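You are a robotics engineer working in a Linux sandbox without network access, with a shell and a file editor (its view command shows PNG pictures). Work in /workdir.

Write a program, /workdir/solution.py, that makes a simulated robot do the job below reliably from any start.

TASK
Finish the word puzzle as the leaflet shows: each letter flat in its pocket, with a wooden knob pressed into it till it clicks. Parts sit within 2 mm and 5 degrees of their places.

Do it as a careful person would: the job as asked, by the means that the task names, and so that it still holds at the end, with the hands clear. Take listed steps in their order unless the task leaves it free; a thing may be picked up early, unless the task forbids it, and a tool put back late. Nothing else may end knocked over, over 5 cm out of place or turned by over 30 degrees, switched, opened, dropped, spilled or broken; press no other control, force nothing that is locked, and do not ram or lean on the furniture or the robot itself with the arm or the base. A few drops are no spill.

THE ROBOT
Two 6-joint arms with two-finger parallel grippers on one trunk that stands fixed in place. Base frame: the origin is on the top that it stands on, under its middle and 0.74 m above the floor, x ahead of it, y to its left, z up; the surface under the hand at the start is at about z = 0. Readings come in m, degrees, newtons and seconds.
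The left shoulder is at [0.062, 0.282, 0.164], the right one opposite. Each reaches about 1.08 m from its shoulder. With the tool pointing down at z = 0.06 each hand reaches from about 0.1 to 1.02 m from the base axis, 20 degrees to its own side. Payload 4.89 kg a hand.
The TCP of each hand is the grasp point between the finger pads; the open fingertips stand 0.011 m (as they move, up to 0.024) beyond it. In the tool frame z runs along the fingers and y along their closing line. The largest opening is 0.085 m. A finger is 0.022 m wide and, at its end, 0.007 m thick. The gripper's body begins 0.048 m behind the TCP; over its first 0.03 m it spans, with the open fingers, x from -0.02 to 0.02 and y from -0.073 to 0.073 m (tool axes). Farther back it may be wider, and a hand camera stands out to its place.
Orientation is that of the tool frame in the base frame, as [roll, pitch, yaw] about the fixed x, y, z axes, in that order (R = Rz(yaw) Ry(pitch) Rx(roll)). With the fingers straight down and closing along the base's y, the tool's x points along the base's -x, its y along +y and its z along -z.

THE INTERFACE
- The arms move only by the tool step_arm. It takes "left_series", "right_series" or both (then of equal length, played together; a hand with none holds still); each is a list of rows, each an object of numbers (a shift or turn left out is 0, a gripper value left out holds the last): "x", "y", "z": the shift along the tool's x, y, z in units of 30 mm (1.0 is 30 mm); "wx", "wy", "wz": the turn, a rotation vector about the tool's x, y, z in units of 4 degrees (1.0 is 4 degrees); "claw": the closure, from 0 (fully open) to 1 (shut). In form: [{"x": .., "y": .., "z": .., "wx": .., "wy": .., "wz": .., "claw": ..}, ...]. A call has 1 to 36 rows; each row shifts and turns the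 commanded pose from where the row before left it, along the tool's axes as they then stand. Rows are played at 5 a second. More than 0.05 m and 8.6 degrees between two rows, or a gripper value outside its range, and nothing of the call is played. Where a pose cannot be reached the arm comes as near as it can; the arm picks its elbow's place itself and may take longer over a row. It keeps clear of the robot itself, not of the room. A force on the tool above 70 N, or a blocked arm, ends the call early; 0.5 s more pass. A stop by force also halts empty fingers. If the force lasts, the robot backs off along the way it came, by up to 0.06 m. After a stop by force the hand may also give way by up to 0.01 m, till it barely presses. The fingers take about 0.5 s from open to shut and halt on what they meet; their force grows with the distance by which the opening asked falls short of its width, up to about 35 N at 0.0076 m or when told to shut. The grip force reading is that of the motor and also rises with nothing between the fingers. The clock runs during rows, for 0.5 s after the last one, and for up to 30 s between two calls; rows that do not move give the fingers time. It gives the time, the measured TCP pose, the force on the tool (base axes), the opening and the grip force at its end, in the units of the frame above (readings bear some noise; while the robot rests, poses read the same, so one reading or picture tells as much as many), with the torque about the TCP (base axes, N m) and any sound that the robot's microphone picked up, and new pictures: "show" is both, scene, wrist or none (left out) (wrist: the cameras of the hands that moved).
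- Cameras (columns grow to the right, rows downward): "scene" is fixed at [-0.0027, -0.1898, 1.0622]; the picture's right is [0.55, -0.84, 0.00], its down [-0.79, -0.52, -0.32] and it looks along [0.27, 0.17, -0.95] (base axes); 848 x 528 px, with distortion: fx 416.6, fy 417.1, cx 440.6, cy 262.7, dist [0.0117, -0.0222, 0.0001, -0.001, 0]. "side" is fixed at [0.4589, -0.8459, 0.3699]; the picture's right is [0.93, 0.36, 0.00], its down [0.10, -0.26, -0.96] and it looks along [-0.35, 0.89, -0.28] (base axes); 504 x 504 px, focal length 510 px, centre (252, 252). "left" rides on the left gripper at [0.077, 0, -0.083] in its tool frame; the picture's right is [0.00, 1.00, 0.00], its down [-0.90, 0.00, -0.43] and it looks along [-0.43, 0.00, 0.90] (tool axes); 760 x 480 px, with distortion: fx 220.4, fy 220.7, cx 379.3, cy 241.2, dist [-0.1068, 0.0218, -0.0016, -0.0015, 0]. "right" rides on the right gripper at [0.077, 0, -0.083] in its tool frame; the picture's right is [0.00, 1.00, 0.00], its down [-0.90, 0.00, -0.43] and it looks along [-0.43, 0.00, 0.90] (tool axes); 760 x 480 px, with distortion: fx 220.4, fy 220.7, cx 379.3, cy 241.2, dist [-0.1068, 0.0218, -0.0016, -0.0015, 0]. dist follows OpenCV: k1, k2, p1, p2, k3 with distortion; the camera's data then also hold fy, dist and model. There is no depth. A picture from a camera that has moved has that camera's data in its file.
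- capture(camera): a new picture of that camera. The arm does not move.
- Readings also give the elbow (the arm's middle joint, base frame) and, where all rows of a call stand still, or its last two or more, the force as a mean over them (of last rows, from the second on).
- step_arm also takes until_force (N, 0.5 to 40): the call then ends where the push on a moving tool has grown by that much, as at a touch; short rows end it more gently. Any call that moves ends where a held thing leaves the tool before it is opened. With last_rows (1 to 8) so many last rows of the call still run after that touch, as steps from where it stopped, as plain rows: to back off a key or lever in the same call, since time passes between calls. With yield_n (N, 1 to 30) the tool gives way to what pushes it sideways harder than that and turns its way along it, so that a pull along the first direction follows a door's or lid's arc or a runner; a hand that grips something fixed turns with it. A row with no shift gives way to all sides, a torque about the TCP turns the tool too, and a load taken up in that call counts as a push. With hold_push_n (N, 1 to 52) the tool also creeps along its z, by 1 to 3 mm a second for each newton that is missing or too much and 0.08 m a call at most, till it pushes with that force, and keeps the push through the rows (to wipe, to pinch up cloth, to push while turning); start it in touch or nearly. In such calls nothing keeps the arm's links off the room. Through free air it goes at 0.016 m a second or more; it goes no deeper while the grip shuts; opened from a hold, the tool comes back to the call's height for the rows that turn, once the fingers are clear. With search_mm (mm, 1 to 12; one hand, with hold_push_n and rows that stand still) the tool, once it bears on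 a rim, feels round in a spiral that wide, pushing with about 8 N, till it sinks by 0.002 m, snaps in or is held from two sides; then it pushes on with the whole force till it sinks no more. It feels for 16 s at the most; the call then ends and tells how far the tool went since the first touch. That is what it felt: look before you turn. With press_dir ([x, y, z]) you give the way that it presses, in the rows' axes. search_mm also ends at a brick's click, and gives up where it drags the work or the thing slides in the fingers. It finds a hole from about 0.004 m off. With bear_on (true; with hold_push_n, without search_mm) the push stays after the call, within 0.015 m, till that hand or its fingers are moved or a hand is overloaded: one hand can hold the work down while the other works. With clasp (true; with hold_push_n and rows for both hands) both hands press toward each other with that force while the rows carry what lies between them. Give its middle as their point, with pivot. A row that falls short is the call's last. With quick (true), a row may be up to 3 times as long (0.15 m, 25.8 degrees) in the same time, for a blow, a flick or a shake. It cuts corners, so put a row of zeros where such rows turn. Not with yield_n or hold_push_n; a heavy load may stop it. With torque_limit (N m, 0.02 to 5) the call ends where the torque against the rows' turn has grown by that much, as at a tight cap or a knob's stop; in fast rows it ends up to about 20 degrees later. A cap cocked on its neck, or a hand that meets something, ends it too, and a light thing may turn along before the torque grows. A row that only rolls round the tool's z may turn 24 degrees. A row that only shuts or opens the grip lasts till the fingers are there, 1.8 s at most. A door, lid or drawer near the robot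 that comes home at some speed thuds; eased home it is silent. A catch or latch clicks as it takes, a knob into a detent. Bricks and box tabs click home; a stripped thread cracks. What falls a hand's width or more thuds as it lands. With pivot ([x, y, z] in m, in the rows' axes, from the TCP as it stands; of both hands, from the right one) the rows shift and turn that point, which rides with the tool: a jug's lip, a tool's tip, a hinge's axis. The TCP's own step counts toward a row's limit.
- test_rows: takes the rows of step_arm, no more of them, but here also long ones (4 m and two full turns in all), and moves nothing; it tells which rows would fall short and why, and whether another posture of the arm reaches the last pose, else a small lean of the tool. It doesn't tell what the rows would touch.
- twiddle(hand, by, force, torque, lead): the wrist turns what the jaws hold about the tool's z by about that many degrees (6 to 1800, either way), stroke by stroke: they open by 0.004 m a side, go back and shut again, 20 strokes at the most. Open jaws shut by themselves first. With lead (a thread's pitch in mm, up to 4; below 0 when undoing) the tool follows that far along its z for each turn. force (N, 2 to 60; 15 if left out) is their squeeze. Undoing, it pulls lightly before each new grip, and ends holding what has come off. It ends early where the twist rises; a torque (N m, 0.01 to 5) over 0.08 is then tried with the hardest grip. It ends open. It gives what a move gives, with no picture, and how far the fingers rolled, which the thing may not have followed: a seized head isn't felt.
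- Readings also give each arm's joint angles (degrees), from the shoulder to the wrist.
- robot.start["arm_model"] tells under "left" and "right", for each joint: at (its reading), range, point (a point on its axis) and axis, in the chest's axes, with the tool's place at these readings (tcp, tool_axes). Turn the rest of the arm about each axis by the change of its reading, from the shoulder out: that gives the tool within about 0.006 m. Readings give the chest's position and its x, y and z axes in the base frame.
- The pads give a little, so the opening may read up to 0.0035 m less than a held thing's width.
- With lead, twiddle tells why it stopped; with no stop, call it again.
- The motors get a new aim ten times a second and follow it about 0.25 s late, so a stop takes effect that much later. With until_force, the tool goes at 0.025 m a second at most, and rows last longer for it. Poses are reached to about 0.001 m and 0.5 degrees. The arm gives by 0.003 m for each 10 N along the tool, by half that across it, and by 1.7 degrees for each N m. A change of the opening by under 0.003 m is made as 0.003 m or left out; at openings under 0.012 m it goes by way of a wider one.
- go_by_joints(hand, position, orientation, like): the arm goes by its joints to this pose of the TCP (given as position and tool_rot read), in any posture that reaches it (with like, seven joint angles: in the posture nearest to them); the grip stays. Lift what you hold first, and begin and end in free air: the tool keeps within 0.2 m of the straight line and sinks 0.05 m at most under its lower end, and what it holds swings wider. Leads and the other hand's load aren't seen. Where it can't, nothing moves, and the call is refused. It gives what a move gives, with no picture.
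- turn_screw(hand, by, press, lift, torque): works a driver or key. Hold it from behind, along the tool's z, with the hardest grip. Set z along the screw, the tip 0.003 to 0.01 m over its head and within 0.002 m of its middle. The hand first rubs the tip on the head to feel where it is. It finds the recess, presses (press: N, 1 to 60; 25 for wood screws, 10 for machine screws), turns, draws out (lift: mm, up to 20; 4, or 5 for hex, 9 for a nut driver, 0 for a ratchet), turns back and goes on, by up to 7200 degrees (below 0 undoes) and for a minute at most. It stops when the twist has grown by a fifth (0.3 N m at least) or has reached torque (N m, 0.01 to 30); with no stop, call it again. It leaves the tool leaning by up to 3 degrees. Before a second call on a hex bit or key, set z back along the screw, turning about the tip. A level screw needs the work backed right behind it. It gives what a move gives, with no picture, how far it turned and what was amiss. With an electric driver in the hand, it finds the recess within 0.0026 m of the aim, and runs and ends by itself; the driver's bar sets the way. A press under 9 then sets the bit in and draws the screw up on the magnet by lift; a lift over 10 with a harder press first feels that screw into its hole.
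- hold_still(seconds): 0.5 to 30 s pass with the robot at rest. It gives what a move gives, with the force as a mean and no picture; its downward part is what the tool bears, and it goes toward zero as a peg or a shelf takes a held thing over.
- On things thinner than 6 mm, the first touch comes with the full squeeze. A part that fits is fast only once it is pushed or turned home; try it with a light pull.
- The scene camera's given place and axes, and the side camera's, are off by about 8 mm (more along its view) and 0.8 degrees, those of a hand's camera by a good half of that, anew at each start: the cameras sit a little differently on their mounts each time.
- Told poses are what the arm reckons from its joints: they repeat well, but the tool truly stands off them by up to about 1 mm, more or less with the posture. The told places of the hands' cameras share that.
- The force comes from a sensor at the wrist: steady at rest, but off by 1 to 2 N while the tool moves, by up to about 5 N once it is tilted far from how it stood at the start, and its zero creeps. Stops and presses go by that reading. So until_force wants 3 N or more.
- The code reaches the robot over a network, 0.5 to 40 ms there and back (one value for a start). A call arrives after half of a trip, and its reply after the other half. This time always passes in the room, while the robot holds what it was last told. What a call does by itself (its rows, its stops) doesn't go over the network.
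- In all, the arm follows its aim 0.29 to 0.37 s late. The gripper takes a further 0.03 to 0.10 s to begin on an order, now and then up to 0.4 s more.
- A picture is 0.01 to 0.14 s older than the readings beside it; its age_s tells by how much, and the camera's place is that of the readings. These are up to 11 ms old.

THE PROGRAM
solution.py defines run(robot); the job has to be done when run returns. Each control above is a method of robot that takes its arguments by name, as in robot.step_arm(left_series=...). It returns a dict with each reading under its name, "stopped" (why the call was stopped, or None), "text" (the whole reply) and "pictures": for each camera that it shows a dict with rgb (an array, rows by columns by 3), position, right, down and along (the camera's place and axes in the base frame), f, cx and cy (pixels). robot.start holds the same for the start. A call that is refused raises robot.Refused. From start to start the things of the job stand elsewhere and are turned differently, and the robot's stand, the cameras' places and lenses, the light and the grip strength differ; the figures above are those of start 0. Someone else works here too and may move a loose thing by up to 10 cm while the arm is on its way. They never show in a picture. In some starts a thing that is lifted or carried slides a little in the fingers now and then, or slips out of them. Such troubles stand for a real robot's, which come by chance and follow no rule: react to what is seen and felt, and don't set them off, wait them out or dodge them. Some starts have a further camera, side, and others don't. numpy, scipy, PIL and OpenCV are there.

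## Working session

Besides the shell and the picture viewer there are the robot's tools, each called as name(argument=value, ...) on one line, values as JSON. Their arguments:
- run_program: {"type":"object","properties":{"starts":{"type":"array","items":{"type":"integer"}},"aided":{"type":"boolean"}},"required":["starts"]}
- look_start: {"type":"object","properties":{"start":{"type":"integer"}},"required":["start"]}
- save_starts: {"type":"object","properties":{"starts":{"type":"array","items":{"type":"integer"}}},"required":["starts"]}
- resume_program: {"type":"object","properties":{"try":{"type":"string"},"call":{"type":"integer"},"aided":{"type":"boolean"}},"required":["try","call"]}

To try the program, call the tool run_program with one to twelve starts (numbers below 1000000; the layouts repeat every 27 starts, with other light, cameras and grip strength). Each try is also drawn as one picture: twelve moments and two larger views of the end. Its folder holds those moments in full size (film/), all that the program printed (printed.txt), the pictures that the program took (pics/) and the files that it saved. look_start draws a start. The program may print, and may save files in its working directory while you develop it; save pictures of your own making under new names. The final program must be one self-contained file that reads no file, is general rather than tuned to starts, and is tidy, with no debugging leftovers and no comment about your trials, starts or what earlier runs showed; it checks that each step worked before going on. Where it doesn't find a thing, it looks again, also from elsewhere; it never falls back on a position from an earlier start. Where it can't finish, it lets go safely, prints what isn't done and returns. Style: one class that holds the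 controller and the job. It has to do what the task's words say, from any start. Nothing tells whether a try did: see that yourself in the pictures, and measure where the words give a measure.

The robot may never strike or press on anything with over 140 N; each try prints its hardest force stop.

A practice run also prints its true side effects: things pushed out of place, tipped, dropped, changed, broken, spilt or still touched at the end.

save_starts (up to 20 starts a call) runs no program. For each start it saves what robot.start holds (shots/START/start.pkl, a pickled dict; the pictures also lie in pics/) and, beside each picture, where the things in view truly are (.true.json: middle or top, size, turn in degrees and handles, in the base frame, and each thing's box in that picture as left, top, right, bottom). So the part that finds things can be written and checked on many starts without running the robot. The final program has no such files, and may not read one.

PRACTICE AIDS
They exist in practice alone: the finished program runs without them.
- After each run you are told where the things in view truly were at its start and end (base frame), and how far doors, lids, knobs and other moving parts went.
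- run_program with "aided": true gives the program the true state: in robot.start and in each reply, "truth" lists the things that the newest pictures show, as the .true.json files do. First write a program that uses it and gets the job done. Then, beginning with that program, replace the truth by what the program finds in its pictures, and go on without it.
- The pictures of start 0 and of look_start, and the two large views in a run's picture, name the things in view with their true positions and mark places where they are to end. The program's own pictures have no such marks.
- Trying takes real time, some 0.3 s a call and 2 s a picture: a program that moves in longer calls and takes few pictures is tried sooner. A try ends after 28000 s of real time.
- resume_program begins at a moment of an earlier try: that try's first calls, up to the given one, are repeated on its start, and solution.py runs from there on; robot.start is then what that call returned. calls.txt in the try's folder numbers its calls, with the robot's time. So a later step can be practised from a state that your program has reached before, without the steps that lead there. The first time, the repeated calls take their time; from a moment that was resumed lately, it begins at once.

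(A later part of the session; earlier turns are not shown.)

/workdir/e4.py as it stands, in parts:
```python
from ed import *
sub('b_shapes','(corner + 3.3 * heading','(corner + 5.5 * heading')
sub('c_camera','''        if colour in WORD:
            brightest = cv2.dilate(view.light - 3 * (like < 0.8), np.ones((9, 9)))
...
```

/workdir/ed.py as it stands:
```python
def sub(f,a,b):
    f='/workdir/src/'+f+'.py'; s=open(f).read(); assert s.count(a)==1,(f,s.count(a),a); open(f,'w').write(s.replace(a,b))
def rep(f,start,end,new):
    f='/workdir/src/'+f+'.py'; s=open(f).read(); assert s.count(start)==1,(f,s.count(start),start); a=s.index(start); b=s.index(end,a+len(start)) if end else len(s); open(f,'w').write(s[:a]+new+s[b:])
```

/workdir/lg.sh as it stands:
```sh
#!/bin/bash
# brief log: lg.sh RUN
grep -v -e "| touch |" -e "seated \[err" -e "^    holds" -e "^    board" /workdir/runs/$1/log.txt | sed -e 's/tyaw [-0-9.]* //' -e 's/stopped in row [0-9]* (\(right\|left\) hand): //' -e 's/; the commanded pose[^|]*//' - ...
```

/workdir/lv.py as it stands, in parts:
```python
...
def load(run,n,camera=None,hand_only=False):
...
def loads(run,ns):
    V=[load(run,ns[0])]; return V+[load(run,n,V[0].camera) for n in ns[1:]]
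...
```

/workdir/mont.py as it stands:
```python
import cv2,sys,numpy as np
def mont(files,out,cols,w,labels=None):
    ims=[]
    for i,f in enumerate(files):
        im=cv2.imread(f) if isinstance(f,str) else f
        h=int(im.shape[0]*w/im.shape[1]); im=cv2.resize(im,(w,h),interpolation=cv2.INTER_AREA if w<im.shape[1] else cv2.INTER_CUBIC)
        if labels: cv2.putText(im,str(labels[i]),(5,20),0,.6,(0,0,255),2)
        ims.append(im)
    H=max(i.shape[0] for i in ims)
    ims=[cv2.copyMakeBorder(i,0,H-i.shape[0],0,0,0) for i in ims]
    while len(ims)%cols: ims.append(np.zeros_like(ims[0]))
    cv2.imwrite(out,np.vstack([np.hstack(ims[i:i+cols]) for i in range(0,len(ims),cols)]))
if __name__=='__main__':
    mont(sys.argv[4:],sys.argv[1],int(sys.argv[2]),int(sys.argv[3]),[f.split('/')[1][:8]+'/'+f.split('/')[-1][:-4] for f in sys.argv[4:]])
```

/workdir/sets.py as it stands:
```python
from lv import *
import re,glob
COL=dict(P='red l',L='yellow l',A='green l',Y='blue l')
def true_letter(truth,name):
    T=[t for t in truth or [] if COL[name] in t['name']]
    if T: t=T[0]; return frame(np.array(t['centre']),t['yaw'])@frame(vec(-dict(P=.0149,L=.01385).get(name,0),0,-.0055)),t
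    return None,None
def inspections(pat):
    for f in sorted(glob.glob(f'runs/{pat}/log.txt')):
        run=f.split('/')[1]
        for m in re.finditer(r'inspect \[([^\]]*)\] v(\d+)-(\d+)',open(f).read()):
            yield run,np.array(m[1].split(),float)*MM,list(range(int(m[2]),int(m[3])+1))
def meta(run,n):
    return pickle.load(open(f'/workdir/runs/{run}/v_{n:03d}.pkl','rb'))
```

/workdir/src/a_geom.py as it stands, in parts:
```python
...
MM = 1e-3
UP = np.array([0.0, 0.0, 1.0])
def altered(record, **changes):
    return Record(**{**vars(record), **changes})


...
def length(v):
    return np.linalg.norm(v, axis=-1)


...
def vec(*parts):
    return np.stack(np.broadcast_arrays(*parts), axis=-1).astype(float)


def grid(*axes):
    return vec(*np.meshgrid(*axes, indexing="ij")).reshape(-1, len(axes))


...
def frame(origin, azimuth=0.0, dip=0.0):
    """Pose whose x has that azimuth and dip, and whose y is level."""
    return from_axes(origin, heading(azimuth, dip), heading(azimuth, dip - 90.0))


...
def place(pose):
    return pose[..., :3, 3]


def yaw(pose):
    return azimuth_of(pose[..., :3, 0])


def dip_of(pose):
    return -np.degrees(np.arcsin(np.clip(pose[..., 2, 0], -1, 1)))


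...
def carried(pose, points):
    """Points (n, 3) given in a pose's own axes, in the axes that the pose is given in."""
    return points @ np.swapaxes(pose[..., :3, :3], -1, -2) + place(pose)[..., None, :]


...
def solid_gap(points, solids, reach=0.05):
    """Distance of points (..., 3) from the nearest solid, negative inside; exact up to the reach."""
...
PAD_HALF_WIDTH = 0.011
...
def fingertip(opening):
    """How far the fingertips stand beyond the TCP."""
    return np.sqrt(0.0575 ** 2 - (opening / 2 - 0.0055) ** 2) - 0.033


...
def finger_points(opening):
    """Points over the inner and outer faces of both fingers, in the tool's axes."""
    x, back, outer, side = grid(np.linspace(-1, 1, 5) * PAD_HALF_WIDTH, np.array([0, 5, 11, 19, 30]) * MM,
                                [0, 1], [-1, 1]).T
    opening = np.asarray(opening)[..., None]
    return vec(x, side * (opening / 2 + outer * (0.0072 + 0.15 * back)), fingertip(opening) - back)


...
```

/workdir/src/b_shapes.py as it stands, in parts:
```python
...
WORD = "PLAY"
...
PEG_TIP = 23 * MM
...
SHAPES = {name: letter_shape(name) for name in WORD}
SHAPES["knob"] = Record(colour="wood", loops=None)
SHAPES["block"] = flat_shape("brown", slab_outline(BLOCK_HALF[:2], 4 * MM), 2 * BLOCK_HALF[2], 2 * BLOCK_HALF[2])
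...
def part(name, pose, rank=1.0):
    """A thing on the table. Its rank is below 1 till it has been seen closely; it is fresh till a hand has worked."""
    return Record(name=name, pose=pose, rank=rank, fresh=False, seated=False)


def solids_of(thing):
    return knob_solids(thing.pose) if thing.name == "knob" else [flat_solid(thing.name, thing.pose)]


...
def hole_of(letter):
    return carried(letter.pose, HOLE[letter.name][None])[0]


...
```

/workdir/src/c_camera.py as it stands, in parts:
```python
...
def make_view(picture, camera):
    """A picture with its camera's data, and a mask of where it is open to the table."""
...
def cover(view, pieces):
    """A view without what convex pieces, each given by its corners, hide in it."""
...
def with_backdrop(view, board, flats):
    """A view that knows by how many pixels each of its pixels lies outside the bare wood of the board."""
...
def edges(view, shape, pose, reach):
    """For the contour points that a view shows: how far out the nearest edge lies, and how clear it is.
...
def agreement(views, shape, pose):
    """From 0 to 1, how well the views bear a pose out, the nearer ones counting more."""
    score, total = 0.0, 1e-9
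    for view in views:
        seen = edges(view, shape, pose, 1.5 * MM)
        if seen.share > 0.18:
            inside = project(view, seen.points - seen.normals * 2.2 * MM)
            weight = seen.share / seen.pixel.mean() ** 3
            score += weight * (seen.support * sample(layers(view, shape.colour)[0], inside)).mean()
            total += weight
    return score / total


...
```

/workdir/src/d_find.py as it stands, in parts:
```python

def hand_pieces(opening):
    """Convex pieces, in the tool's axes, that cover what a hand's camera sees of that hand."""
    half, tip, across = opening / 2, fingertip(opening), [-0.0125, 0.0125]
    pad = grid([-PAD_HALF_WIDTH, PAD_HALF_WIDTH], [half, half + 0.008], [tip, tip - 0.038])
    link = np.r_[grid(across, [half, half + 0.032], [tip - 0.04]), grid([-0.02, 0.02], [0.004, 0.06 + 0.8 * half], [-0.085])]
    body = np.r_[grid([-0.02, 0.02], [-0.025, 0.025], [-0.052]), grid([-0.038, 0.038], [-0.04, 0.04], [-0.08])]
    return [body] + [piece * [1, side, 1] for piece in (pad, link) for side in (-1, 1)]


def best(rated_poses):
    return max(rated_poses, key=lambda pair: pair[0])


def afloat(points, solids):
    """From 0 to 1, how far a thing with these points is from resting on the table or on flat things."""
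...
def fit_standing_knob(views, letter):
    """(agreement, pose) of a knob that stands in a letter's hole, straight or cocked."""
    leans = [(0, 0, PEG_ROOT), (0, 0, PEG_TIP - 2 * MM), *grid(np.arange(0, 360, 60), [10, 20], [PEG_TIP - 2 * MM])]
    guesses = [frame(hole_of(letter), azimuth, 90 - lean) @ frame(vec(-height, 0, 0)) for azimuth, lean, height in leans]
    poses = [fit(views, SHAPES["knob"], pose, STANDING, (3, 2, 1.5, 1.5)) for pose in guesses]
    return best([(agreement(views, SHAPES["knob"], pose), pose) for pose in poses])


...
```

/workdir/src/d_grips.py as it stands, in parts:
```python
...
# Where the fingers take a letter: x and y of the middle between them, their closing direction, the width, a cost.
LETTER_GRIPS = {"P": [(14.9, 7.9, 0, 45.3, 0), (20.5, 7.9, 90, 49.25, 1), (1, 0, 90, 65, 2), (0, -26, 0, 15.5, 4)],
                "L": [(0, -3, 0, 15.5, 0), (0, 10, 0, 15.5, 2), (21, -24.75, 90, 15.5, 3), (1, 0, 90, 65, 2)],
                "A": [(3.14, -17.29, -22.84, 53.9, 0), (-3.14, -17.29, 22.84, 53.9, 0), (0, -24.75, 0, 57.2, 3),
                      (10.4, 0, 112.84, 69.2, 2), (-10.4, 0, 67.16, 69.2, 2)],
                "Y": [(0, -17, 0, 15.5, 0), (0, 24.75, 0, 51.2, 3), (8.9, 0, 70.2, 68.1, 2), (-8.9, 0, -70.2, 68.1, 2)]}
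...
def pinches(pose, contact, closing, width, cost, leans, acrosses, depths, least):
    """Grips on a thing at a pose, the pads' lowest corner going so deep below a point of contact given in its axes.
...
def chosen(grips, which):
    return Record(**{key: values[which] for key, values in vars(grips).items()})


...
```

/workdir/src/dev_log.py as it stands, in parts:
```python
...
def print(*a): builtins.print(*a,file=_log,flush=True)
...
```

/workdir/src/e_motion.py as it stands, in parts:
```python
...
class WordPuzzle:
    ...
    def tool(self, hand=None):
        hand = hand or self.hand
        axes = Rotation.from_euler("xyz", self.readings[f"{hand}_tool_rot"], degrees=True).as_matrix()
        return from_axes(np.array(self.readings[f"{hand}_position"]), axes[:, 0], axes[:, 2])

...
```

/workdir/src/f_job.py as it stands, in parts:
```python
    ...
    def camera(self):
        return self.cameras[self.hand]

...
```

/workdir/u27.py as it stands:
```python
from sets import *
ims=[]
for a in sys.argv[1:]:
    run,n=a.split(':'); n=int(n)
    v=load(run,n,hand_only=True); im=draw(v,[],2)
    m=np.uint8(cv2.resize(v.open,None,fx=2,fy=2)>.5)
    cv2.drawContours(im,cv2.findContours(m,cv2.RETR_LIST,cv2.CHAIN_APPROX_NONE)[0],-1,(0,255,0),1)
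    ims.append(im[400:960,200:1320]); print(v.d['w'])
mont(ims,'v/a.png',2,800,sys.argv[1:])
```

View /workdir/v/a.png

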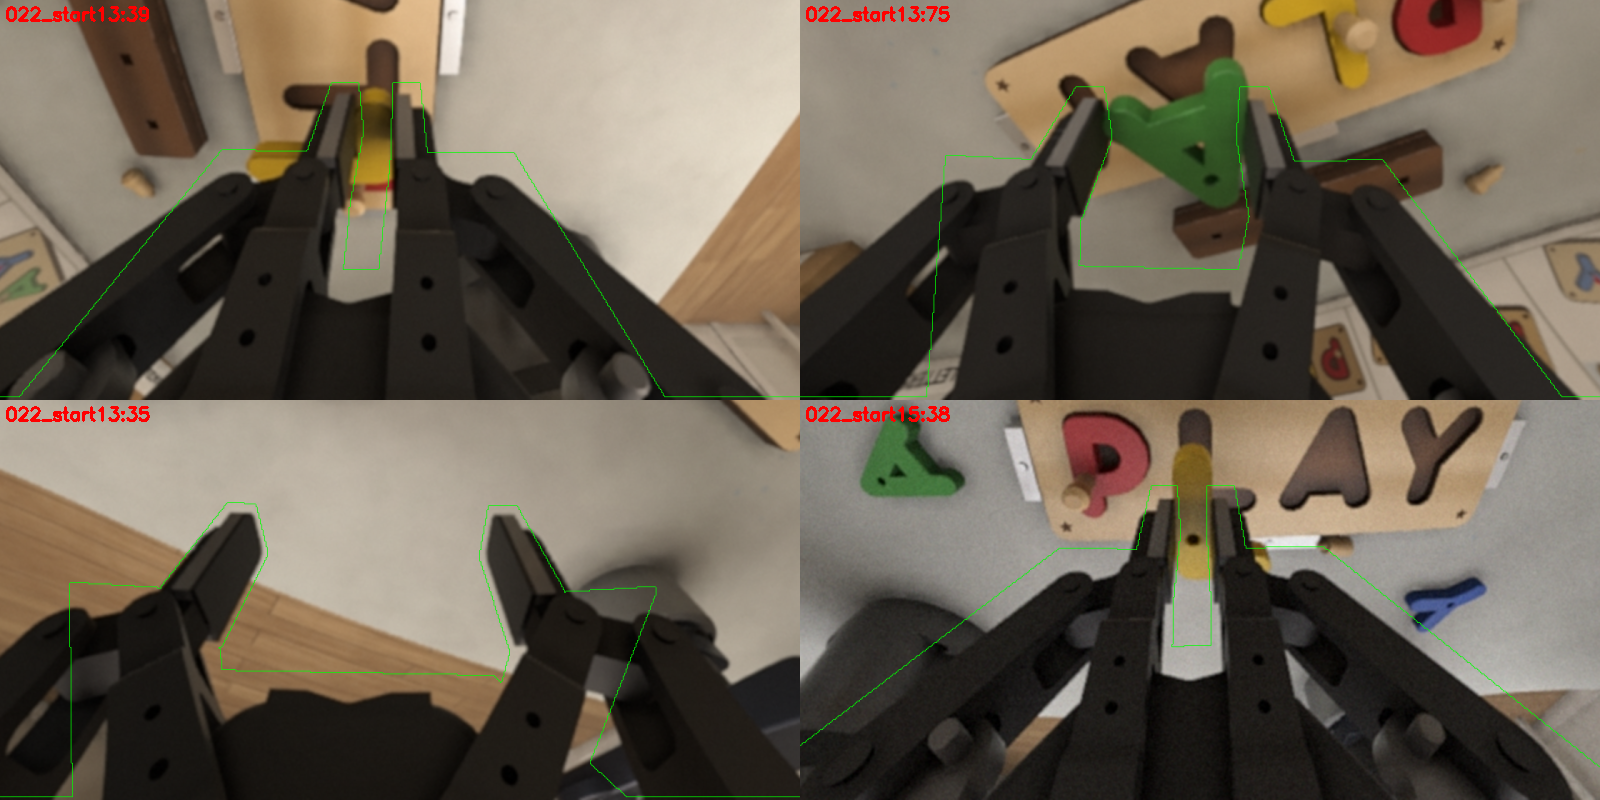

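```bash
cd /workdir && python - <<'E'
from ed import *
rep('d_find','def hand_pieces','def best(', '''def hand_pieces(opening):
    """Convex pieces, in the tool's axes, that cover what a hand's camera sees of that hand."""
    def bar(*ends):
        return np.linspace(*(grid([-x, x], [y0, y1], [z]) for x, y0, y1, z in ends), 8).reshape(-1, 3)

    half, tip = opening / 2, fingertip(opening)
    pad = bar((PAD_HALF_WIDTH, half, half + 0.008, tip), (PAD_HALF_WIDTH, half, half + 0.009, tip - 0.038))
    inner_link = bar((0.0125, half, half + 0.015, tip - 0.041), (0.02, 0.005, 0.026, -0.085))
    outer_link = bar((0.007, half + 0.01, half + 0.032, tip - 0.046), (0.007, 0.015, 0.072, -0.068 - 0.4 * half))
    body = bar((0.018, -0.025, 0.025, -0.055), (0.038, -0.04, 0.04, -0.08))
    return [body] + [piece * [1, side, 1] for piece in (pad, inner_link, outer_link) for side in (-1, 1)]


''')
E
python u27.py 022_start13:39 022_start13:75 022_start13:35 022_start15:38
```

```text
0.0156
0.0541
0.0852
0.0156
```

View /workdir/v/a.png

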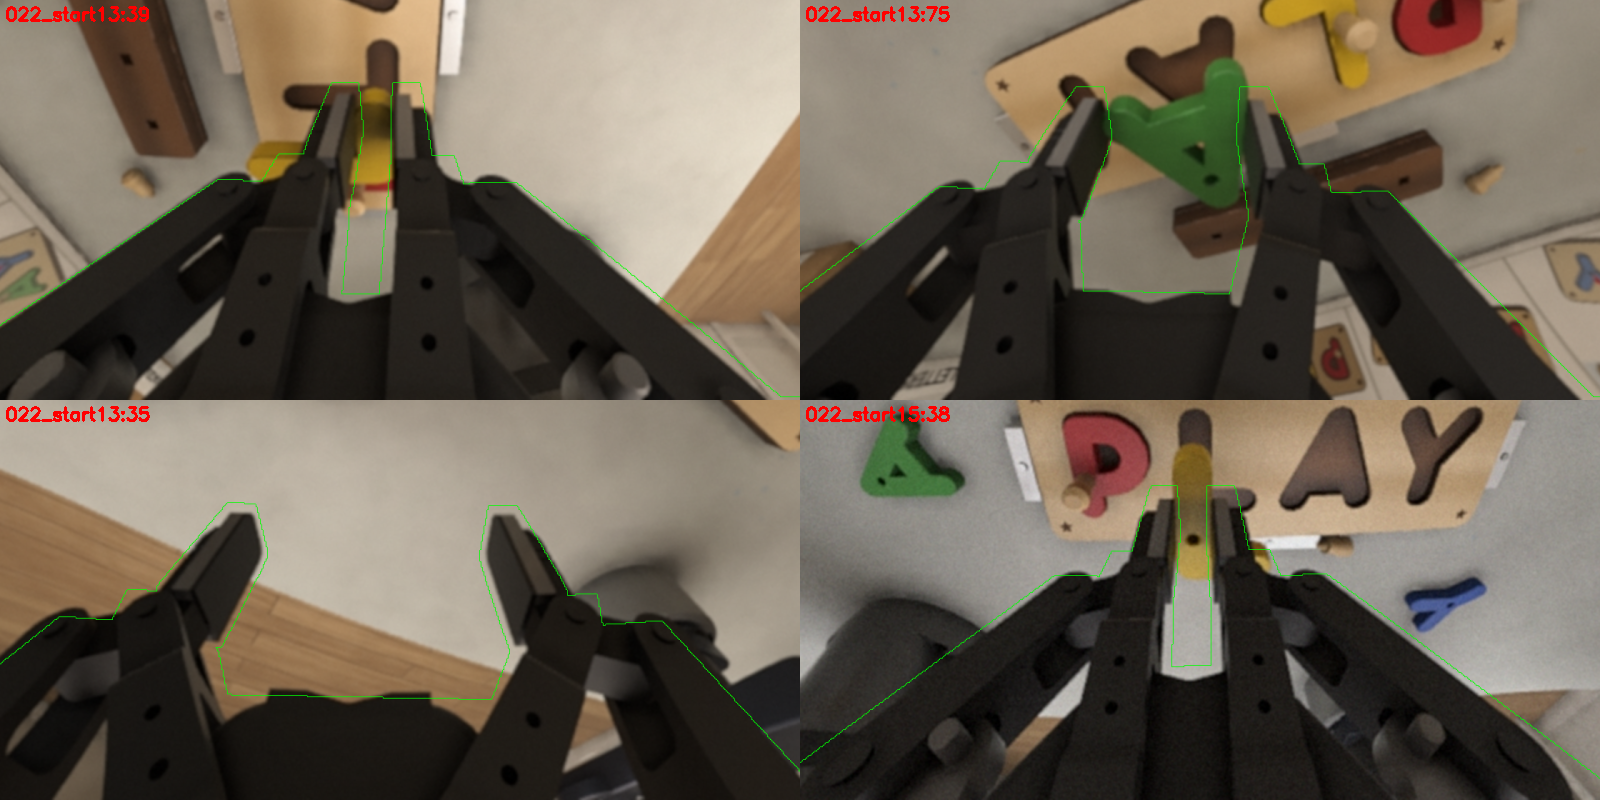

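```bash
cd /workdir && python - <<'E'
from ed import *
sub('d_find','(0.0125, half, half + 0.015, tip - 0.041)','(0.0125, half, half + 0.012, tip - 0.041)')
sub('d_find','half + 0.032, tip - 0.046)','half + 0.032, tip - 0.044)')
sub('d_find','(0.018, -0.025, 0.025, -0.055)','(0.018, -0.027, 0.027, -0.053)')
sub('d_grips','(20.5, 7.9, 90, 49.25, 1)','(12.7, 7.9, 90, 49.25, 0.5)')
E
cat > u28.py <<'E'
from sets import *
d=load('022_start15',38,hand_only=True)
for name in WORD:
    th=part(name,frame(vec(.3,0,.0)))
    for G in LETTER_GRIPS[name]:
        x,y,c,w,cost=G
        g=pinches(th.pose,vec(x,y,9.5),c,w,cost,[0,15,-15,30],[0,4.5,-4.5,7.5,-7.5],[4.5,3],2.5)
        ok=np.array([solid_gap(carried(t,finger_points(o))+MM*UP,solids_of(th)).min()>1.2*MM for t,o in zip(g.tool,g.opening)])
        g=chosen(g,ok&(g.opening>g.width+.01))
        v=make_view(d.d['pic'],d.camera); v=cover(v,[carried(d.d['tool'],p) for p in hand_pieces(w*MM)])
        S={}
        for i in range(len(g.cost)):
            s=edges(v,altered(SHAPES[name],lifted=True),d.d['tool']@g.held[i],1.5*MM).share
            S.setdefault((int(round(yaw(g.tool[i]))),int(round(-dip_of(g.tool[i])))),[]).append(s)
        print(name,G,'|',' '.join(f"{k[0]}/{k[1]}:{min(s):.2f}" for k,s in S.items()))
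E
python u28.py; cat u21.py | head -30
```

```text
P (14.9, 7.9, 0, 45.3, 0) | -90/0:0.61 -90/15:0.62 -90/-15:0.62 -90/30:0.70 90/0:0.62 90/15:0.64 90/-15:0.61 90/30:0.71
P (12.7, 7.9, 90, 49.25, 0.5) | 0/0:0.63 0/15:0.58 0/30:0.66 180/0:0.64 180/-15:0.64 180/30:0.61
P (1, 0, 90, 65, 2) | 0/0:0.74 0/15:0.76 0/-15:0.79 0/30:0.81 180/0:0.75 180/15:0.78 180/-15:0.75 180/30:0.77
P (0, -26, 0, 15.5, 4) | -90/0:0.25 -90/15:0.23 -90/30:0.13 90/0:0.78 90/-15:0.77 90/30:0.76
L (0, -3, 0, 15.5, 0) | -90/0:0.34 -90/15:0.34 -90/-15:0.35 -90/30:0.47 90/0:0.25 90/15:0.27 90/-15:0.42 90/30:0.36
L (0, 10, 0, 15.5, 2) | -90/0:0.46 -90/15:0.51 -90/-15:0.56 -90/30:0.56 90/0:0.20 90/15:0.22 90/-15:0.21 90/30:0.26
L (21, -24.75, 90, 15.5, 3) | 0/0:0.13 0/15:0.13 0/-15:0.35 0/30:0.12 180/0:0.55 180/15:0.54 180/-15:0.56 180/30:0.64
L (1, 0, 90, 65, 2) | 0/0:0.65 0/15:0.69 0/-15:0.71 0/30:0.72 180/0:0.65 180/15:0.75 180/-15:0.66 180/30:0.74
A (3.14, -17.29, -22.84, 53.9, 0) | -113/0:0.66 -113/15:0.71 -113/-15:0.67 -113/30:0.70 67/0:0.72 67/15:0.73 67/-15:0.72 67/30:0.79
A (-3.14, -17.29, 22.84, 53.9, 0) | -67/0:0.70 -67/15:0.73 -67/-15:0.69 -67/30:0.73 113/0:0.70 113/15:0.71 113/-15:0.72 113/30:0.79
A (0, -24.75, 0, 57.2, 3) | -90/0:0.81 -90/15:0.85 -90/-15:0.85 -90/30:0.69 90/0:0.81 90/15:0.86 90/-15:0.83 90/30:0.87
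A (10.4, 0, 112.84, 69.2, 2) | 23/0:0.83 23/15:0.85 23/-15:0.87 23/30:0.82 -157/0:0.82 -157/15:0.87 -157/-15:0.85 -157/30:0.88
A (-10.4, 0, 67.16, 69.2, 2) | -23/0:0.81 -23/15:0.83 -23/-15:0.85 -23/30:0.89 157/0:0.83 157/15:0.85 157/-15:0.87 157/30:0.84
Y (0, -17, 0, 15.5, 0) | -90/0:0.24 -90/15:0.25 -90/-15:0.23 -90/30:0.24 90/0:0.47 90/15:0.55 90/-15:0.58 90/30:0.67
Y (0, 24.75, 0, 51.2, 3) | -90/0:0.85 -90/15:0.87 -90/-15:0.85 -90/30:0.88 90/0:0.84 90/15:0.86 90/-15:0.87 90/30:0.68
Y (8.9, 0, 70.2, 68.1, 2) | -20/0:0.79 -20/15:0.81 -20/-15:0.83 -20/30:0.81 160/0:0.80 160/15:0.81 160/-15:0.82 160/30:0.85
Y (-8.9, 0, -70.2, 68.1, 2) | -160/0:0.79 -160/15:0.81 -160/-15:0.84 -160/30:0.80 20/0:0.80 20/15:0.81 20/-15:0.81 20/30:0.84
from sets import *
R={};ims=[];tags=[]
for r in sorted(glob.glob('runs/020*')):
    run=r.split('/')[1]; prev=None
    for f in sorted(glob.glob(r+'/v_*.pkl')):
        n=int(f[-7:-4]); d=meta(run,n)
        if d['tag']!='look_in_hand' or d['held'].thing.name=='knob': prev=None; continue
        h=d['held']; name=h.thing.name; tp,t=true_letter(d['truth'],name)
        if prev is not None or t is None: continue
        prev=1; v=load(run,n,hand_only=True); row=[]
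        for lifted in (False,True):
            shape=altered(SHAPES[name],lifted=lifted); p0=d['tool']@h.pose
            near=fit([v],shape,p0,HELD_LETTER,(3,2,1.5,1.5)); far=fit([v],shape,p0,6*HELD_LETTER,(8,6,4,3,2,1.5,1.5))
            sc,p=best([(agreement([v],shape,near),near),(agreement([v],shape,far)-.08,far)])
            e=(carried(p,np.array([[dict(P=.0149,L=.01385).get(name,0),0,.0055]]))[0]-t['centre'])*1e3
            row+=[sc,*e,wrap(yaw(p)-t['yaw']),np.degrees(np.arccos(p[2,2]))-t['tilt']]
        if sc<.8 or abs(e).max()>2.4: print(run,n,name,np.round(row[6:],2)); ims.append(crop(v,draw(v,[(shape,p)],3),middle(part(name,p)),110,3)); tags.append(f'{run[9:]}:{n} {sc:.2f}')
        R.setdefault(name,[]).append(row)
for name,a in R.items():
    a=np.array(a); print(name,len(a)); print(' mean',a.mean(0)); print(' std ',a.std(0)); print(' max ',np.abs(a).max(0),'minscore',a[:,[0,6]].min(0))
mont(ims[:12],'v/a.png',4,330,tags)
```

```bash
cd /workdir && python - <<'E'
from ed import *
sub('b_shapes','Record(colour="wood", loops=None)','Record(colour="wood", loops=None, lifted=False)')
sub('c_camera','if seen.share > 0.18:','if seen.share > (0.08 if shape.lifted else 0.18):')
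E
grep -n -B3 -A3 "lower short 36.3" runs/022_start13/log.txt | cut -c1-220; grep -h "short.*recover\|short.*set_down" runs/02[02]*/log.txt | sed 's/.*lower short//' | sort -n | tr '\n' ';'; sed -i "s/glob.glob('runs\/020\*')/glob.glob('runs\/02[02]*')/" u21.py; timeout 560 python u21.py
```

```text
76-Setback at the L: a part has shifted in the fingers.
77-    send until_force=5.0 | touch |  [ 72.6 271.2  66.8] w15.6 [-0.1 -1.  -0.2]
78-    send until_force=5.0 | touch |  [ 72.5 271.5  66.2] w15.6 [ 0.  -1.8 -0.2]
79:    lower short 36.3 recover
80-inspect [ 74.4 298.7  40. ] v45-47 t323.2
81-    L(82.2,297.6,-0.0 y-70.6 d-0.0 r0.0)  [err [ 1.8 -0.4 -0.5] tyaw -70.0 tilt 0]
82-take right L(82.2,297.6,-0.0 y-70.6 d-0.0 r0.0) az-71 lean0 w15.5 open27.5 cost5.2 v48
 -0.3 recover; -0.3 recover; -0.2 recover; -0.1 recover; -0.1 recover; 0.0 recover; 0.1 recover; 0.2 recover; 0.3 recover; 0.6 recover; 0.6 recover; 0.7 recover; 0.9 recover; 0.9 recover; 0.9 recover; 0.9 recover; 1.3 recover; 1.6 recover; 1.6 recover; 1.6 recover; 1.7 recover; 2.0 recover; 2.3 recover; 2.5 recover; 2.7 recover; 2.8 recover; 2.9 set_down; 3.1 set_down; 3.3 set_down; 3.4 recover; 3.4 set_down; 3.4 set_down; 3.4 set_down; 3.4 set_down; 3.5 set_down; 3.6 set_down; 3.6 set_down; 3.7 set_down; 3.7 set_down; 3.8 set_down; 3.8 set_down; 3.8 set_down; 3.9 set_down; 3.9 set_down; 3.9 set_down; 3.9 set_down; 3.9 set_down; 3.9 set_down; 3.9 set_down; 3.9 set_down; 4.0 set_down; 4.1 set_down; 4.1 set_down; 4.1 set_down; 4.2 set_down; 4.2 set_down; 4.2 set_down; 4.2 set_down; 4.2 set_down; 4.3 set_down; 4.3 set_down; 4.3 set_down; 4.3 set_down; 4.3 set_down; 4.3 set_down; 4.3 set_down; 4.4 set_down; 4.4 set_down; 4.4 set_down; 4.5 set_down; 4.5 set_down; 4.5 set_down; 4.5 set_down; 4.6 set_down; 4.6 set_down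; 4.6 set_down; 4.7 set_down; 4.7 set_down; 4.8 set_down; 4.9 set_down; 5.3 set_down; 11.0 set_down; 28.5 set_down; 36.3 recover;020_start0 19 P [ 0.78  2.34 -0.68  0.27  1.08  0.82]
020_start11 38 L [ 0.45 -1.23 -0.06  0.02 -0.7  -0.54]
020_start11 43 L [ 0.65  1.05 -0.66  2.61  1.26 -7.35]
020_start2 15 P [ 0.42 -0.49  1.26  0.16  3.36  0.76]
020_start2 68 A [ 0.91 -3.21 -0.02  2.07 -0.12 -2.71]
020_start3 15 P [ 0.8   2.86 -0.15  0.08  0.34  1.  ]
020_start5 35 L [ 0.53  0.69 -1.16 -0.05 -0.64  0.15]
020_start6 15 P [ 0.77  1.73  0.12 -0.26  0.62  0.78]
020_start6 51 A [ 0.78  1.9  -0.34  0.6  -0.37  0.85]
020_start6 67 A [ 0.77  1.43 -1.    0.62 -0.26  0.9 ]
020_start6 80 A [ 0.79  1.87 -0.37 -0.14 -0.6   1.15]
020_start8 138 Y [ 0.94 -2.46 -0.71  0.05  0.84  0.55]
020_start9 48 L [ 0.59  1.39 -0.68 -0.34  0.38  0.47]
022_start12 34 L [ 0.61  1.37 -0.52 -0.11  0.57  0.17]
022_start14 59 P [  0.03   2.81   0.21  12.94   2.32 -34.55]
022_start14 68 P [  0.09  -6.15   1.41  14.46   2.01 -39.93]
022_start15 38 L [ 0.59  0.15  0.87 -0.57 -0.69  0.41]
022_start16 15 P [ 0.8   0.81  0.58 -0.02  1.07  0.57]
022_start16 35 L [ 0.52  1.81  0.06 -0.55  1.52  0.16]
022_start17 15 P [0.76 1.16 1.03 0.11 0.83 0.51]
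022_start19 15 P [ 0.78  1.35 -0.8  -0.46  0.2   0.9 ]
022_start19 31 L [ 0.56  1.29  0.18 -0.36 -0.71  0.71]
022_start20 26 P [ 0.77  0.05 -0.28 -0.19  1.61  0.33]
022_start20 62 A [ 0.8  -1.14 -0.73  0.28 -0.59  1.26]
022_start22 19 P [ 0.79  1.58 -0.87  0.13  0.03  1.03]
022_start22 126 Y [ 0.9   2.46 -0.71 -0.24  0.16  0.98]
P 27
 mean [ 0.71  0.25 -0.83  1.05 -1.67 -1.82  0.81  0.24 -0.06  1.06  0.77 -2.38]
 std  [0.2  4.08 2.13 3.7  5.75 9.3  0.24 1.7  0.79 3.6  0.84 9.91]
 max  [ 0.97 17.34 10.31 14.93 29.87 36.83  1.    6.15  1.55 14.46  3.36 39.93] minscore [0.08 0.03]
L 27
 mean [ 0.64  0.33 -0.13 -0.59  0.01  2.29  0.86  0.1   0.01  0.01 -0.01 -0.03]
 std  [0.08 1.63 1.2  1.32 0.92 4.13 0.2  1.07 0.65 0.6  0.65 1.48]
 max  [ 0.84  3.88  3.72  3.44  3.15 12.23  1.    2.01  1.64  2.61  1.52  7.35] minscore [0.48 0.45]
A 39
 mean [ 0.72  0.73  0.12  0.71 -0.06  1.18  0.89  0.1  -0.01  0.1  -0.14  0.59]
 std  [0.07 1.71 1.29 1.1  1.18 1.15 0.08 1.16 0.65 0.47 0.37 0.76]
 max  [0.98 5.49 2.8  3.22 2.48 3.21 1.   3.21 1.56 2.07 0.82 2.71] minscore [0.57 0.77]
Y 23
 mean [ 0.81 -0.    0.07 -0.21 -0.31  0.54  0.91 -0.18  0.06 -0.4  -0.17  1.08]
 std  [0.08 1.29 0.61 0.45 0.68 0.62 0.05 1.36 0.65 0.61 0.5  1.58]
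 max  [0.95 2.15 1.21 1.5  1.5  2.15 0.99 2.46 1.41 1.81 0.89 5.27] minscore [0.72 0.82]
```

```bash
cd /workdir && grep -B7 -A3 "short 28.5 set_down\|short 11.0 set_down" runs/02[02]*/log.txt | cut -c6-200; python - <<'E'
import glob,re
# how often a touch is followed by further progress
n=f=0
for fn in glob.glob('/workdir/runs/02[02]*/log.txt'):
    L=open(fn).read().split('\n'); z=[]
    for l in L:
        m=re.search(r'until_force=5.0 \| touch \|[^[]*\[\s*(\S+)\s+(\S+)\s+(\S+)\s*\]',l)
        if m: z.append(float(m.group(3)))
        elif 'lower short' in l:
            n+=1
            if len(z)>2 and z[0]-z[-1]>3: f+=1; print(fn[14:25],z,l.strip()[-30:])
            z=[]
print(n,f)
E
```

```text
022_start12/log.txt-    A(213.9,27.0,5.0 y-89.9 d-0.0 r0.0) seated [err [-1.1 -1.  -0.5] tyaw -90.0 tilt 0]
022_start12/log.txt-    knob(226.9,27.8,35.0 y-12.3 d76.4)  [err [ 1.  -1.7 -1.7] tyaw -178.0 tilt 5]
022_start12/log.txt-take right knob(226.9,27.8,35.0 y-12.3 d76.4) az-59 lean-20 w15.0 open27.0 cost2.1 v66
022_start12/log.txt- <come 0.46>    lower short -0.5 take
022_start12/log.txt-    holds w15.2 [ -0.2   0.1   0.7 -60.1  -0.1   0.1]
022_start12/log.txt-    send until_force=5.0 | touch |  [ 329.5 -103.8   23.4] w15.2 [-1.1 -0.9  2.6]
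022_start12/log.txt-    send until_force=5.0 | touch |  [ 329.3 -103.7   23.4] w15.2 [-1.1 -0.7  2.3]
022_start12/log.txt:    lower short 11.0 set_down
022_start12/log.txt-inspect [ 350.5 -120.    14.3] v67-69 t470.6
022_start12/log.txt-    knob(338.6,-112.2,8.2 y-39.7 d6.0)  [err [-1.5 -0.9 -1.7] tyaw -123.0 tilt 100]
022_start12/log.txt-take right knob(338.6,-112.2,8.2 y-39.7 d6.0) az-40 lean52 w15.0 open27.0 cost3.3 v70

022_start12/log.txt-    knob(338.5,-113.8,3.4 y-63.6 d-86.8)  [err [-6.2  2.8  3.4] tyaw -121.0 tilt 100]
022_start12/log.txt-take right knob(338.5,-113.8,3.4 y-63.6 d-86.8) az150 lean-40 w12.0 open24.0 cost4.0 v172
022_start12/log.txt- <come 0.66>    lower short 0.1 take
022_start12/log.txt-    holds w15.2 [-0.1 -0.  -0.5 29.8 -0.1  0.1]
022_start12/log.txt-    send until_force=5.0 | touch |  [ 222.8 -192.4   37.9] w14.7 [-2.2  1.5 -0.3]
022_start12/log.txt-    send until_force=5.0 | touch |  [ 222.4 -191.6   36. ] w14.7 [-2.   1.4  0.9]
022_start12/log.txt-    send until_force=5.0 | touch |  [ 222.4 -191.7   35.9] w14.7 [-1.7  1.5  0.5]
022_start12/log.txt:    lower short 28.5 set_down
022_start12/log.txt-inspect [ 352.6 -148.8    5.5] v173-175 t955.1
022_start12/log.txt-scan 8 P(213.7,172.9,5.0 y-89.9 d-0.0 r0.0) L(212.3,108.6,5.0 y-89.9 d-0.0 r0.0) Y(275.6,-252.6,-0.0 y49.1 d0.0 r-0.0) block(332.2,59.1,-0.0 y-89.2 d-0.0 r-0.0) A(195.0,-194.0
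022_start12/log.txt-inspect [ 200.9 -180.1   30.6] v184-186 t992.5
020_start9/ [35.8, 32.2, 32.2] lower short 4.0 lay_in
020_start11 [46.5, 41.4, 41.2] lower short 5.3 lay_in
022_start12 [39.4, 35.0, 35.0] lower short 2.6 lay_in
022_start12 [35.2, 31.4, 31.4] lower short 2.3 lay_in
022_start23 [35.9, 34.6, 32.5, 32.4] lower short 3.0 lay_in
022_start18 [38.8, 35.3, 35.2] lower short 3.1 lay_in
020_start5/ [43.1, 39.8, 39.1] lower short 5.8 lay_in
020_start5/ [39.5, 35.4, 35.4] lower short 2.8 lay_in
020_start10 [38.5, 35.1, 35.1] lower short 2.7 lay_in
020_start3/ [39.2, 35.8, 35.6] lower short 9.2 lay_in
022_start16 [38.7, 37.5, 35.5, 35.5] lower short 3.1 lay_in
022_start15 [36.7, 32.6, 32.6] lower short 2.3 lay_in
020_start8/ [38.9, 34.9, 35.0] lower short 2.9 lay_in
020_start7/ [36.6, 35.0, 33.3, 32.8] lower short 5.8 lay_in
022_start20 [37.2, 34.5, 34.0] lower short 3.9 lay_in
022_start22 [40.4, 35.4, 35.4] lower short 2.8 lay_in
1027 16
```

```bash
cd /workdir && ./lg.sh 022_start12 150 | sed -n '/^PRESSED L/,$p' | grep -v "hold_push\|ASTRAY" | head -120
```

```text
PRESSED L True 333.8
inspect [ 97.3 289.9 5.5] v50-52 t339.6
 A(94.4,294.0,-0.0 y30.3 d-0.0 r-0.0) [err [-0.6 -1. -0.5] tilt 0]
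take right A(94.4,294.0,-0.0 y30.3 d-0.0 r-0.0) az-37 lean0 w53.9 open65.9 cost0.4 v53
 <come 0.98> lower short 0.6 take
 <look 1.00> <look 1.00> in hand v54 w54.1 [ 1. -0.9 -0. 0.1 -0.4 -0.1] A(211.4,26.1,54.4 y-90.3 d0.0 r0.5) [err [-0.6 -0.9 -0.1] tilt 1]
 lower short 2.3 lay_in
inspect [209. 26.8 10.8] v55-57 t379.6
inspect [377. 93.2 7. ] v58-60 t385.1
 knob(378.1,88.9,7.9 y96.3 d6.6) [err [-0.9 -1.2 0.9] tilt 83]
take right knob(378.1,88.9,7.9 y96.3 d6.6) az96 lean52 w15.0 open22.0 cost7.6 v61
 lower short 0.9 take
 <look 0.75> <look 0.87> in hand v62 w14.4 [ 2.7 1.7 0. -0. 0.7 -4.9] knob(226.6,25.0,87.2 y65.2 d84.9) [err [-0. -1.2 -0.8] tilt 4]
 lower short 4.8 stand_in
 lower short 3.2 stand_in
inspect [208.9 26.9 10.5] v63-65 t436.3
 knob(226.9,27.8,35.0 y-12.3 d76.4) [err [ 1. -1.7 -1.7] tilt 5]
take right knob(226.9,27.8,35.0 y-12.3 d76.4) az-59 lean-20 w15.0 open27.0 cost2.1 v66
 <come 0.46> lower short -0.5 take
 lower short 11.0 set_down
inspect [ 350.5 -120. 14.3] v67-69 t470.6
 knob(338.6,-112.2,8.2 y-39.7 d6.0) [err [-1.5 -0.9 -1.7] tilt 100]
take right knob(338.6,-112.2,8.2 y-39.7 d6.0) az-40 lean52 w15.0 open27.0 cost3.3 v70
 <come 0.84> lower short 0.1 take
 <look 0.25> <look 0.38> in hand v71 w14.7 [ 1.8 2. -0. -0. 1.2 1.1] knob(229.2,27.7,86.5 y80.5 d88.5) [err [ 0.2 3. -1.5] tilt 17]
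Setback at the A: a part has shifted in the fingers.
 lower short -0.3 recover
inspect [ 347.2 -116.5 6.6] v72-74 t506.5
 knob(337.5,-113.3,8.5 y-38.1 d6.0) [err [-1.5 -0.8 -1.4] tilt 100]
take right knob(337.5,-113.3,8.5 y-38.1 d6.0) az-38 lean52 w15.0 open27.0 cost3.3 v75
 <come 0.86> lower short -0.3 take
 <look 0.24> <look 0.26> in hand v76 w14.7 [ 1.3 -0.1 0.1 0. -0.2 -0.3] knob(228.5,27.1,88.9 y-93.0 d89.8) [err [-1.5 0.1 -1.1] tilt 17]
Setback at the A: a part has shifted in the fingers.
 lower short 0.0 recover
inspect [301. -0.8 7. ] v77-79 t543.7
 knob(303.0,4.7,7.8 y-120.3 d6.7) [err [-0.5 -1. -0.2] tilt 83]
ROLL knob(303.0,4.7,7.8 y-120.3 d6.7) [-9. 0. -0.] v80
 <come 0.99> lower short 1.6 roll_clear
inspect [294.7 -2. 6.9] v81-83 t569.4
 knob(299.1,6.0,8.0 y-117.2 d6.5) [err [-1. -0.9 -0. ] tilt 83]
ROLL knob(299.1,6.0,8.0 y-117.2 d6.5) [-15.5 -4.1 -0. ] v84
 <come 1.00> lower short 1.7 roll_clear
inspect [287.9 -3.2 7.1] v85-87 t591.8
 knob(291.0,6.9,7.6 y-111.1 d8.1) [err [-1.2 -1.4 -0.7] tilt 83]
take right knob(291.0,6.9,7.6 y-111.1 d8.1) az171 lean0 w28.3 open40.3 cost6.8 v88
 <come 1.00> lower short -0.6 take
 lower short 3.4 set_down
inspect [ 409.9 -209.7 6.6] v89-91 t622.3
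 knob(417.0,-210.6,7.7 y-178.3 d7.0) [err [-0.9 -0.9 -0.4] tilt 83]
take right knob(417.0,-210.6,7.7 y-178.3 d7.0) az-178 lean0 w15.0 open27.0 cost0.0 v92
 <come 1.00> lower short -0.3 take
 lower short 3.6 set_down
inspect [ 439.4 -240.5 6.4] v93-95 t652.0
 knob(446.7,-241.5,7.7 y177.3 d7.0) [err [-0.2 -1.1 -0.4] tilt 83]
take right knob(446.7,-241.5,7.7 y177.3 d7.0) az177 lean52 w15.0 open27.0 cost3.1 v96
 <come 1.00> lower short -1.0 take
 <look 0.79> <look 0.68> in hand v97 w14.4 [-0.2 -0.1 -0. -0. 0.3 -0.1] knob(227.9,27.4,87.2 y-107.9 d89.6) [err [-0.1 0.3 0.2] tilt 1]
 lower short 0.7 stand_in
Setback at the A: the peg does not touch the A where it should.
 lower short -0.3 recover
inspect [209.5 27. 10.5] v98-100 t707.0
scan 8 P(213.7,172.9,5.0 y-89.9 d-0.0 r0.0) L(212.3,108.6,5.0 y-89.9 d-0.0 r0.0) Y(275.6,-252.6,-0.0 y49.1 d0.0 r-0.0) block(332.2,59.1,-0.0 y-89.2 d-
inspect [ 344.9 -117.3 7.6] v109-111 t736.7
 knob(337.0,-112.6,8.2 y-36.8 d4.3) [err [-0.8 -1. -1.5] tilt 100]
scan 8 P(213.7,172.9,5.0 y-89.9 d-0.0 r0.0) L(212.3,108.6,5.0 y-89.9 d-0.0 r0.0) Y(275.6,-252.6,-0.0 y49.1 d0.0 r-0.0) block(332.2,59.1,-0.0 y-89.2 d-
take right A(336.9,-137.9,-0.0 y156.6 d0.0 r-0.0) az-91 lean0 w53.9 open65.9 cost0.4 v120
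 <come 0.43>Setback at the A: a part is not where it was.
inspect [ 343.4 -117.4 7.6] v121-123 t772.8
 knob(336.6,-112.8,8.1 y-37.8 d4.8) [err [-1.4 -1.3 -1.6] tilt 100]
scan 8 P(213.7,172.9,5.0 y-89.9 d-0.0 r0.0) L(212.3,108.6,5.0 y-89.9 d-0.0 r0.0) Y(275.6,-252.6,-0.0 y49.1 d0.0 r-0.0) block(332.2,59.1,-0.0 y-89.2 d-
inspect [206.6 93.7 18.7] v132-134 t804.0
 knob(336.6,-112.8,8.1 y-37.8 d4.8) [err [-1.4 -1.3 -1.6] tilt 100]
inspect [ 354.3 -149.5 5.5] v135-137 t811.0
scan 8 P(213.7,172.9,5.0 y-89.9 d-0.0 r0.0) L(212.3,108.6,5.0 y-89.9 d-0.0 r0.0) Y(275.6,-252.6,-0.0 y49.1 d0.0 r-0.0) block(332.2,59.1,-0.0 y-89.2 d-
inspect [ 354.1 -150.1 5.5] v146-148 t840.7
scan 8 P(213.7,172.9,5.0 y-89.9 d-0.0 r0.0) L(212.3,108.6,5.0 y-89.9 d-0.0 r0.0) Y(275.6,-252.6,-0.0 y49.1 d0.0 r-0.0) block(332.2,59.1,-0.0 y-89.2 d-
inspect [ 338.7 -134.3 5.5] v157-159 t875.5
 knob(337.9,-113.2,3.1 y-45.7 d-81.3) [err [-6.1 2.8 3. ] tilt 100]
scan 8 P(213.7,172.9,5.0 y-89.9 d-0.0 r0.0) L(212.3,108.6,5.0 y-89.9 d-0.0 r0.0) Y(275.6,-252.6,-0.0 y49.1 d0.0 r-0.0) block(332.2,59.1,-0.0 y-89.2 d-
take right knob(337.9,-113.2,3.1 y-45.7 d-81.3) az120 lean-40 w12.0 open24.0 cost4.0 v168
Setback at the A: the hand was held up on its way down.
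inspect [ 339. -115. 11.] v169-171 t920.0
 knob(338.5,-113.8,3.4 y-63.6 d-86.8) [err [-6.2 2.8 3.4] tilt 100]
take right knob(338.5,-113.8,3.4 y-63.6 d-86.8) az150 lean-40 w12.0 open24.0 cost4.0 v172
 <come 0.66> lower short 0.1 take
 lower short 28.5 set_down
inspect [ 352.6 -148.8 5.5] v173-175 t955.1
scan 8 P(213.7,172.9,5.0 y-89.9 d-0.0 r0.0) L(212.3,108.6,5.0 y-89.9 d-0.0 r0.0) Y(275.6,-252.6,-0.0 y49.1 d0.0 r-0.0) block(332.2,59.1,-0.0 y-89.2 d-
inspect [ 200.9 -180.1 30.6] v184-186 t992.5
 A(195.8,-194.0,-0.0 y-6.2 d-0.0 r0.0) [err [-1.2 -1. -0.5] tilt 0]
 knob(201.4,-182.3,32.4 y167.8 d78.8) [err [-1.3 -0.9 0.6] tilt 12]
take right A(195.8,-194.0,-0.0 y-6.2 d-0.0 r0.0) az-119 lean15 w53.9 open65.9 cost2.6 v187
 <come 0.87> lower short 1.1 take
 <look 0.81> <look 0.81> in hand v188 w54.1 [ 1.8 1.1 0. -0.4 0. -0.4] A(214.0,25.0,55.5 y-90.2 d0.3 r-0.6) [err [-0.9 -1.1 0. ] tilt 0]
 lower short 2.0 lay_in
inspect [209. 27.3 10.4] v189-191 t1029.4
 knob(225.9,23.7,36.6 y74.7 d83.0) [err [-0.8 -1.3 -0.4] tilt 11]
press A
 lower short 5.8 press
 lower short 2.2 press
PRESSED A True 1051.7
inspect [ 272.2 -249. 5.5] v192-194 t1058.3
 Y(276.6,-252.4,-0.0 y49.2 d-0.0 r-0.0) [err [-1.4 -0.4 -0.5] tilt 0]
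take right Y(276.6,-252.4,-0.0 y49.2 d-0.0 r-0.0) az139 lean0 w15.5 open27.5 cost0.4 v195
 <come 0.99> lower short 0.2 take
 <look 0.91> <look 0.95> in hand v196 w15.7 [ 0.9 -0.3 -0. -0.8 0.1 -0.8] Y(214.1,-36.9,55.9 y-90.7 d0.5 r-0.6) [err [ 0.2 -1. -0.6] tilt 1]
 lower short 3.2 lay_in
inspect [218.8 -37. 11.7] v197-199 t1097.0
inspect [ 199.9 -182. 24.6] v200-202 t1106.4
inspect [ 438.1 -241.6 6.4] v203-205 t1113.8
 knob(444.8,-243.2,7.4 y176.4 d7.3) [err [-1.1 -0.6 -0.7] tilt 83]
take right knob(444.8,-243.2,7.4 y176.4 d7.3) az176 lean52 w15.0 open27.0 cost3.2 v206
 <come 1.00> lower short -0.1 take
 <look 0.75> <look 0.84> in hand v207 w14.4 [ 0.1 -0.9 -0.4 -0. 4.5 0.4] knob(212.9,-38.2,88.5 y-154.1 d85.7) [err [-0.7 -1.5 -0.5] tilt 1]
 lower short 5.2 stand_in
 lower short 2.4 stand_in
inspect [218.1 -37.2 10.5] v208-210 t1160.8
 knob(212.1,-36.1,36.1 y-171.4 d85.7) [err [-1.6 -1.2 0.2] tilt 2]
press Y
 lower short 5.7 press
```

```bash
cd /workdir && cat sets.py; cat > u29.py <<'E'
from sets import *
import multiprocessing as mp
def job(a):
    run,n=a
    V=loads(run,[n,n+1,n+2]); after=meta(run,n+3) if os.path.exists(f'runs/{run}/v_{n+3:03d}.pkl') else V[0].d
    name=[x for x in WORD if x not in V[0].d['fixed']][0]
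    L=after['flats'].get(name) or V[0].d['flats'][name]
    V=[with_backdrop(v,V[0].camera.board,after['flats'].values()) for v in V]
    sc,p=fit_standing_knob(V,L)
    T=[t for t in V[-1].d['truth'] if 'wooden knob' in t['name']]
    c=carried(p,np.array([[.009,0,0]]))[0]; t=min(T,key=lambda t:length(c-t['centre']))
    peg=carried(p,vec([PEG_TIP],0,0))[0]
    return run,n,name,sc,dip_of(p),t['tilt'],(c-t['centre'])*1e3,length((peg-hole_of(L))[:2])*1e3,length((place(p)-hole_of(L))[:2])*1e3
import os,re
jobs=[]
for r in sorted(glob.glob('runs/02[02]*')):
    txt=open(r+'/log.txt').read()
    for m in re.finditer(r'stand_in\n    send hold_push_n=8[^\n]*\n(?:    [^\n]*\n)*inspect [^\n]* v(\d+)-(\d+)',txt):
        if int(m.group(2))-int(m.group(1))==2: jobs.append((r[5:],int(m.group(1))))
with mp.Pool(4) as P: R=P.map(job,jobs)
print(len(R)); 
for r in sorted(R,key=lambda r:r[3])[:14]: print(r[0],r[1],r[2],'sc %.2f dip %.0f tilt %d'%r[3:6],r[6],'peg %.1f head %.1f'%r[7:])
print('max peg',sorted(round(r[7],1) for r in R)[-6:],'head',sorted(round(r[8],1) for r in R)[-6:],'tilt',sorted(r[5] for r in R)[-8:])
E
nproc; timeout 560 python u29.py; python lv.py 022_start12 63 64 65 226,26,30,40
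```

```text
from lv import *
import re,glob
COL=dict(P='red l',L='yellow l',A='green l',Y='blue l')
def true_letter(truth,name):
    T=[t for t in truth or [] if COL[name] in t['name']]
    if T: t=T[0]; return frame(np.array(t['centre']),t['yaw'])@frame(vec(-dict(P=.0149,L=.01385).get(name,0),0,-.0055)),t
    return None,None
def inspections(pat):
    for f in sorted(glob.glob(f'runs/{pat}/log.txt')):
        run=f.split('/')[1]
        for m in re.finditer(r'inspect \[([^\]]*)\] v(\d+)-(\d+)',open(f).read()):
            yield run,np.array(m[1].split(),float)*MM,list(range(int(m[2]),int(m[3])+1))
def meta(run,n):
    return pickle.load(open(f'/workdir/runs/{run}/v_{n:03d}.pkl','rb'))
2
89
020_start5 49 L sc 0.71 dip 87 tilt 1 [-0.31 -1.94  0.61] peg 0.9 head 0.3
022_start20 55 L sc 0.74 dip 88 tilt 2 [-1.47  0.28  0.66] peg 0.4 head 1.2
020_start0 55 L sc 0.74 dip 87 tilt 2 [ 0.98 -0.9   0.73] peg 0.5 head 1.0
020_start6 28 P sc 0.76 dip 86 tilt 1 [0.49 0.22 0.68] peg 1.6 head 0.6
022_start12 47 L sc 0.76 dip 83 tilt 1 [-1.17 -0.87 -0.2 ] peg 2.3 head 0.5
022_start21 28 P sc 0.78 dip 87 tilt 2 [-0.77  0.01  0.97] peg 1.2 head 0.8
020_start10 72 A sc 0.78 dip 84 tilt 2 [ 0.16 -0.32 -0.28] peg 1.4 head 0.9
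020_start0 71 A sc 0.78 dip 83 tilt 1 [ 1.91 -0.58 -0.38] peg 2.6 head 0.8
022_start12 63 A sc 0.79 dip 76 tilt 5 [ 0.97 -1.66 -1.74] peg 4.2 head 1.3
022_start12 24 P sc 0.79 dip 84 tilt 1 [-1.63 -0.58  0.21] peg 2.8 head 0.6
020_start1 47 L sc 0.80 dip 84 tilt 1 [0.29 1.26 1.37] peg 1.2 head 1.1
022_start18 64 A sc 0.80 dip 81 tilt 3 [-0.04  0.51 -0.54] peg 2.6 head 0.9
020_start4 57 L sc 0.80 dip 89 tilt 1 [-1.25  1.    0.77] peg 0.5 head 0.5
022_start22 44 L sc 0.81 dip 88 tilt 2 [ 0.44 -0.37  0.25] peg 0.3 head 0.7
max peg [np.float64(3.2), np.float64(3.4), np.float64(3.6), np.float64(3.6), np.float64(4.2), np.float64(4.2)] head [np.float64(2.1), np.float64(2.2), np.float64(2.3), np.float64(2.4), np.float64(2.4), np.float64(3.3)] tilt [5, 5, 5, 6, 6, 6, 8, 8]
```

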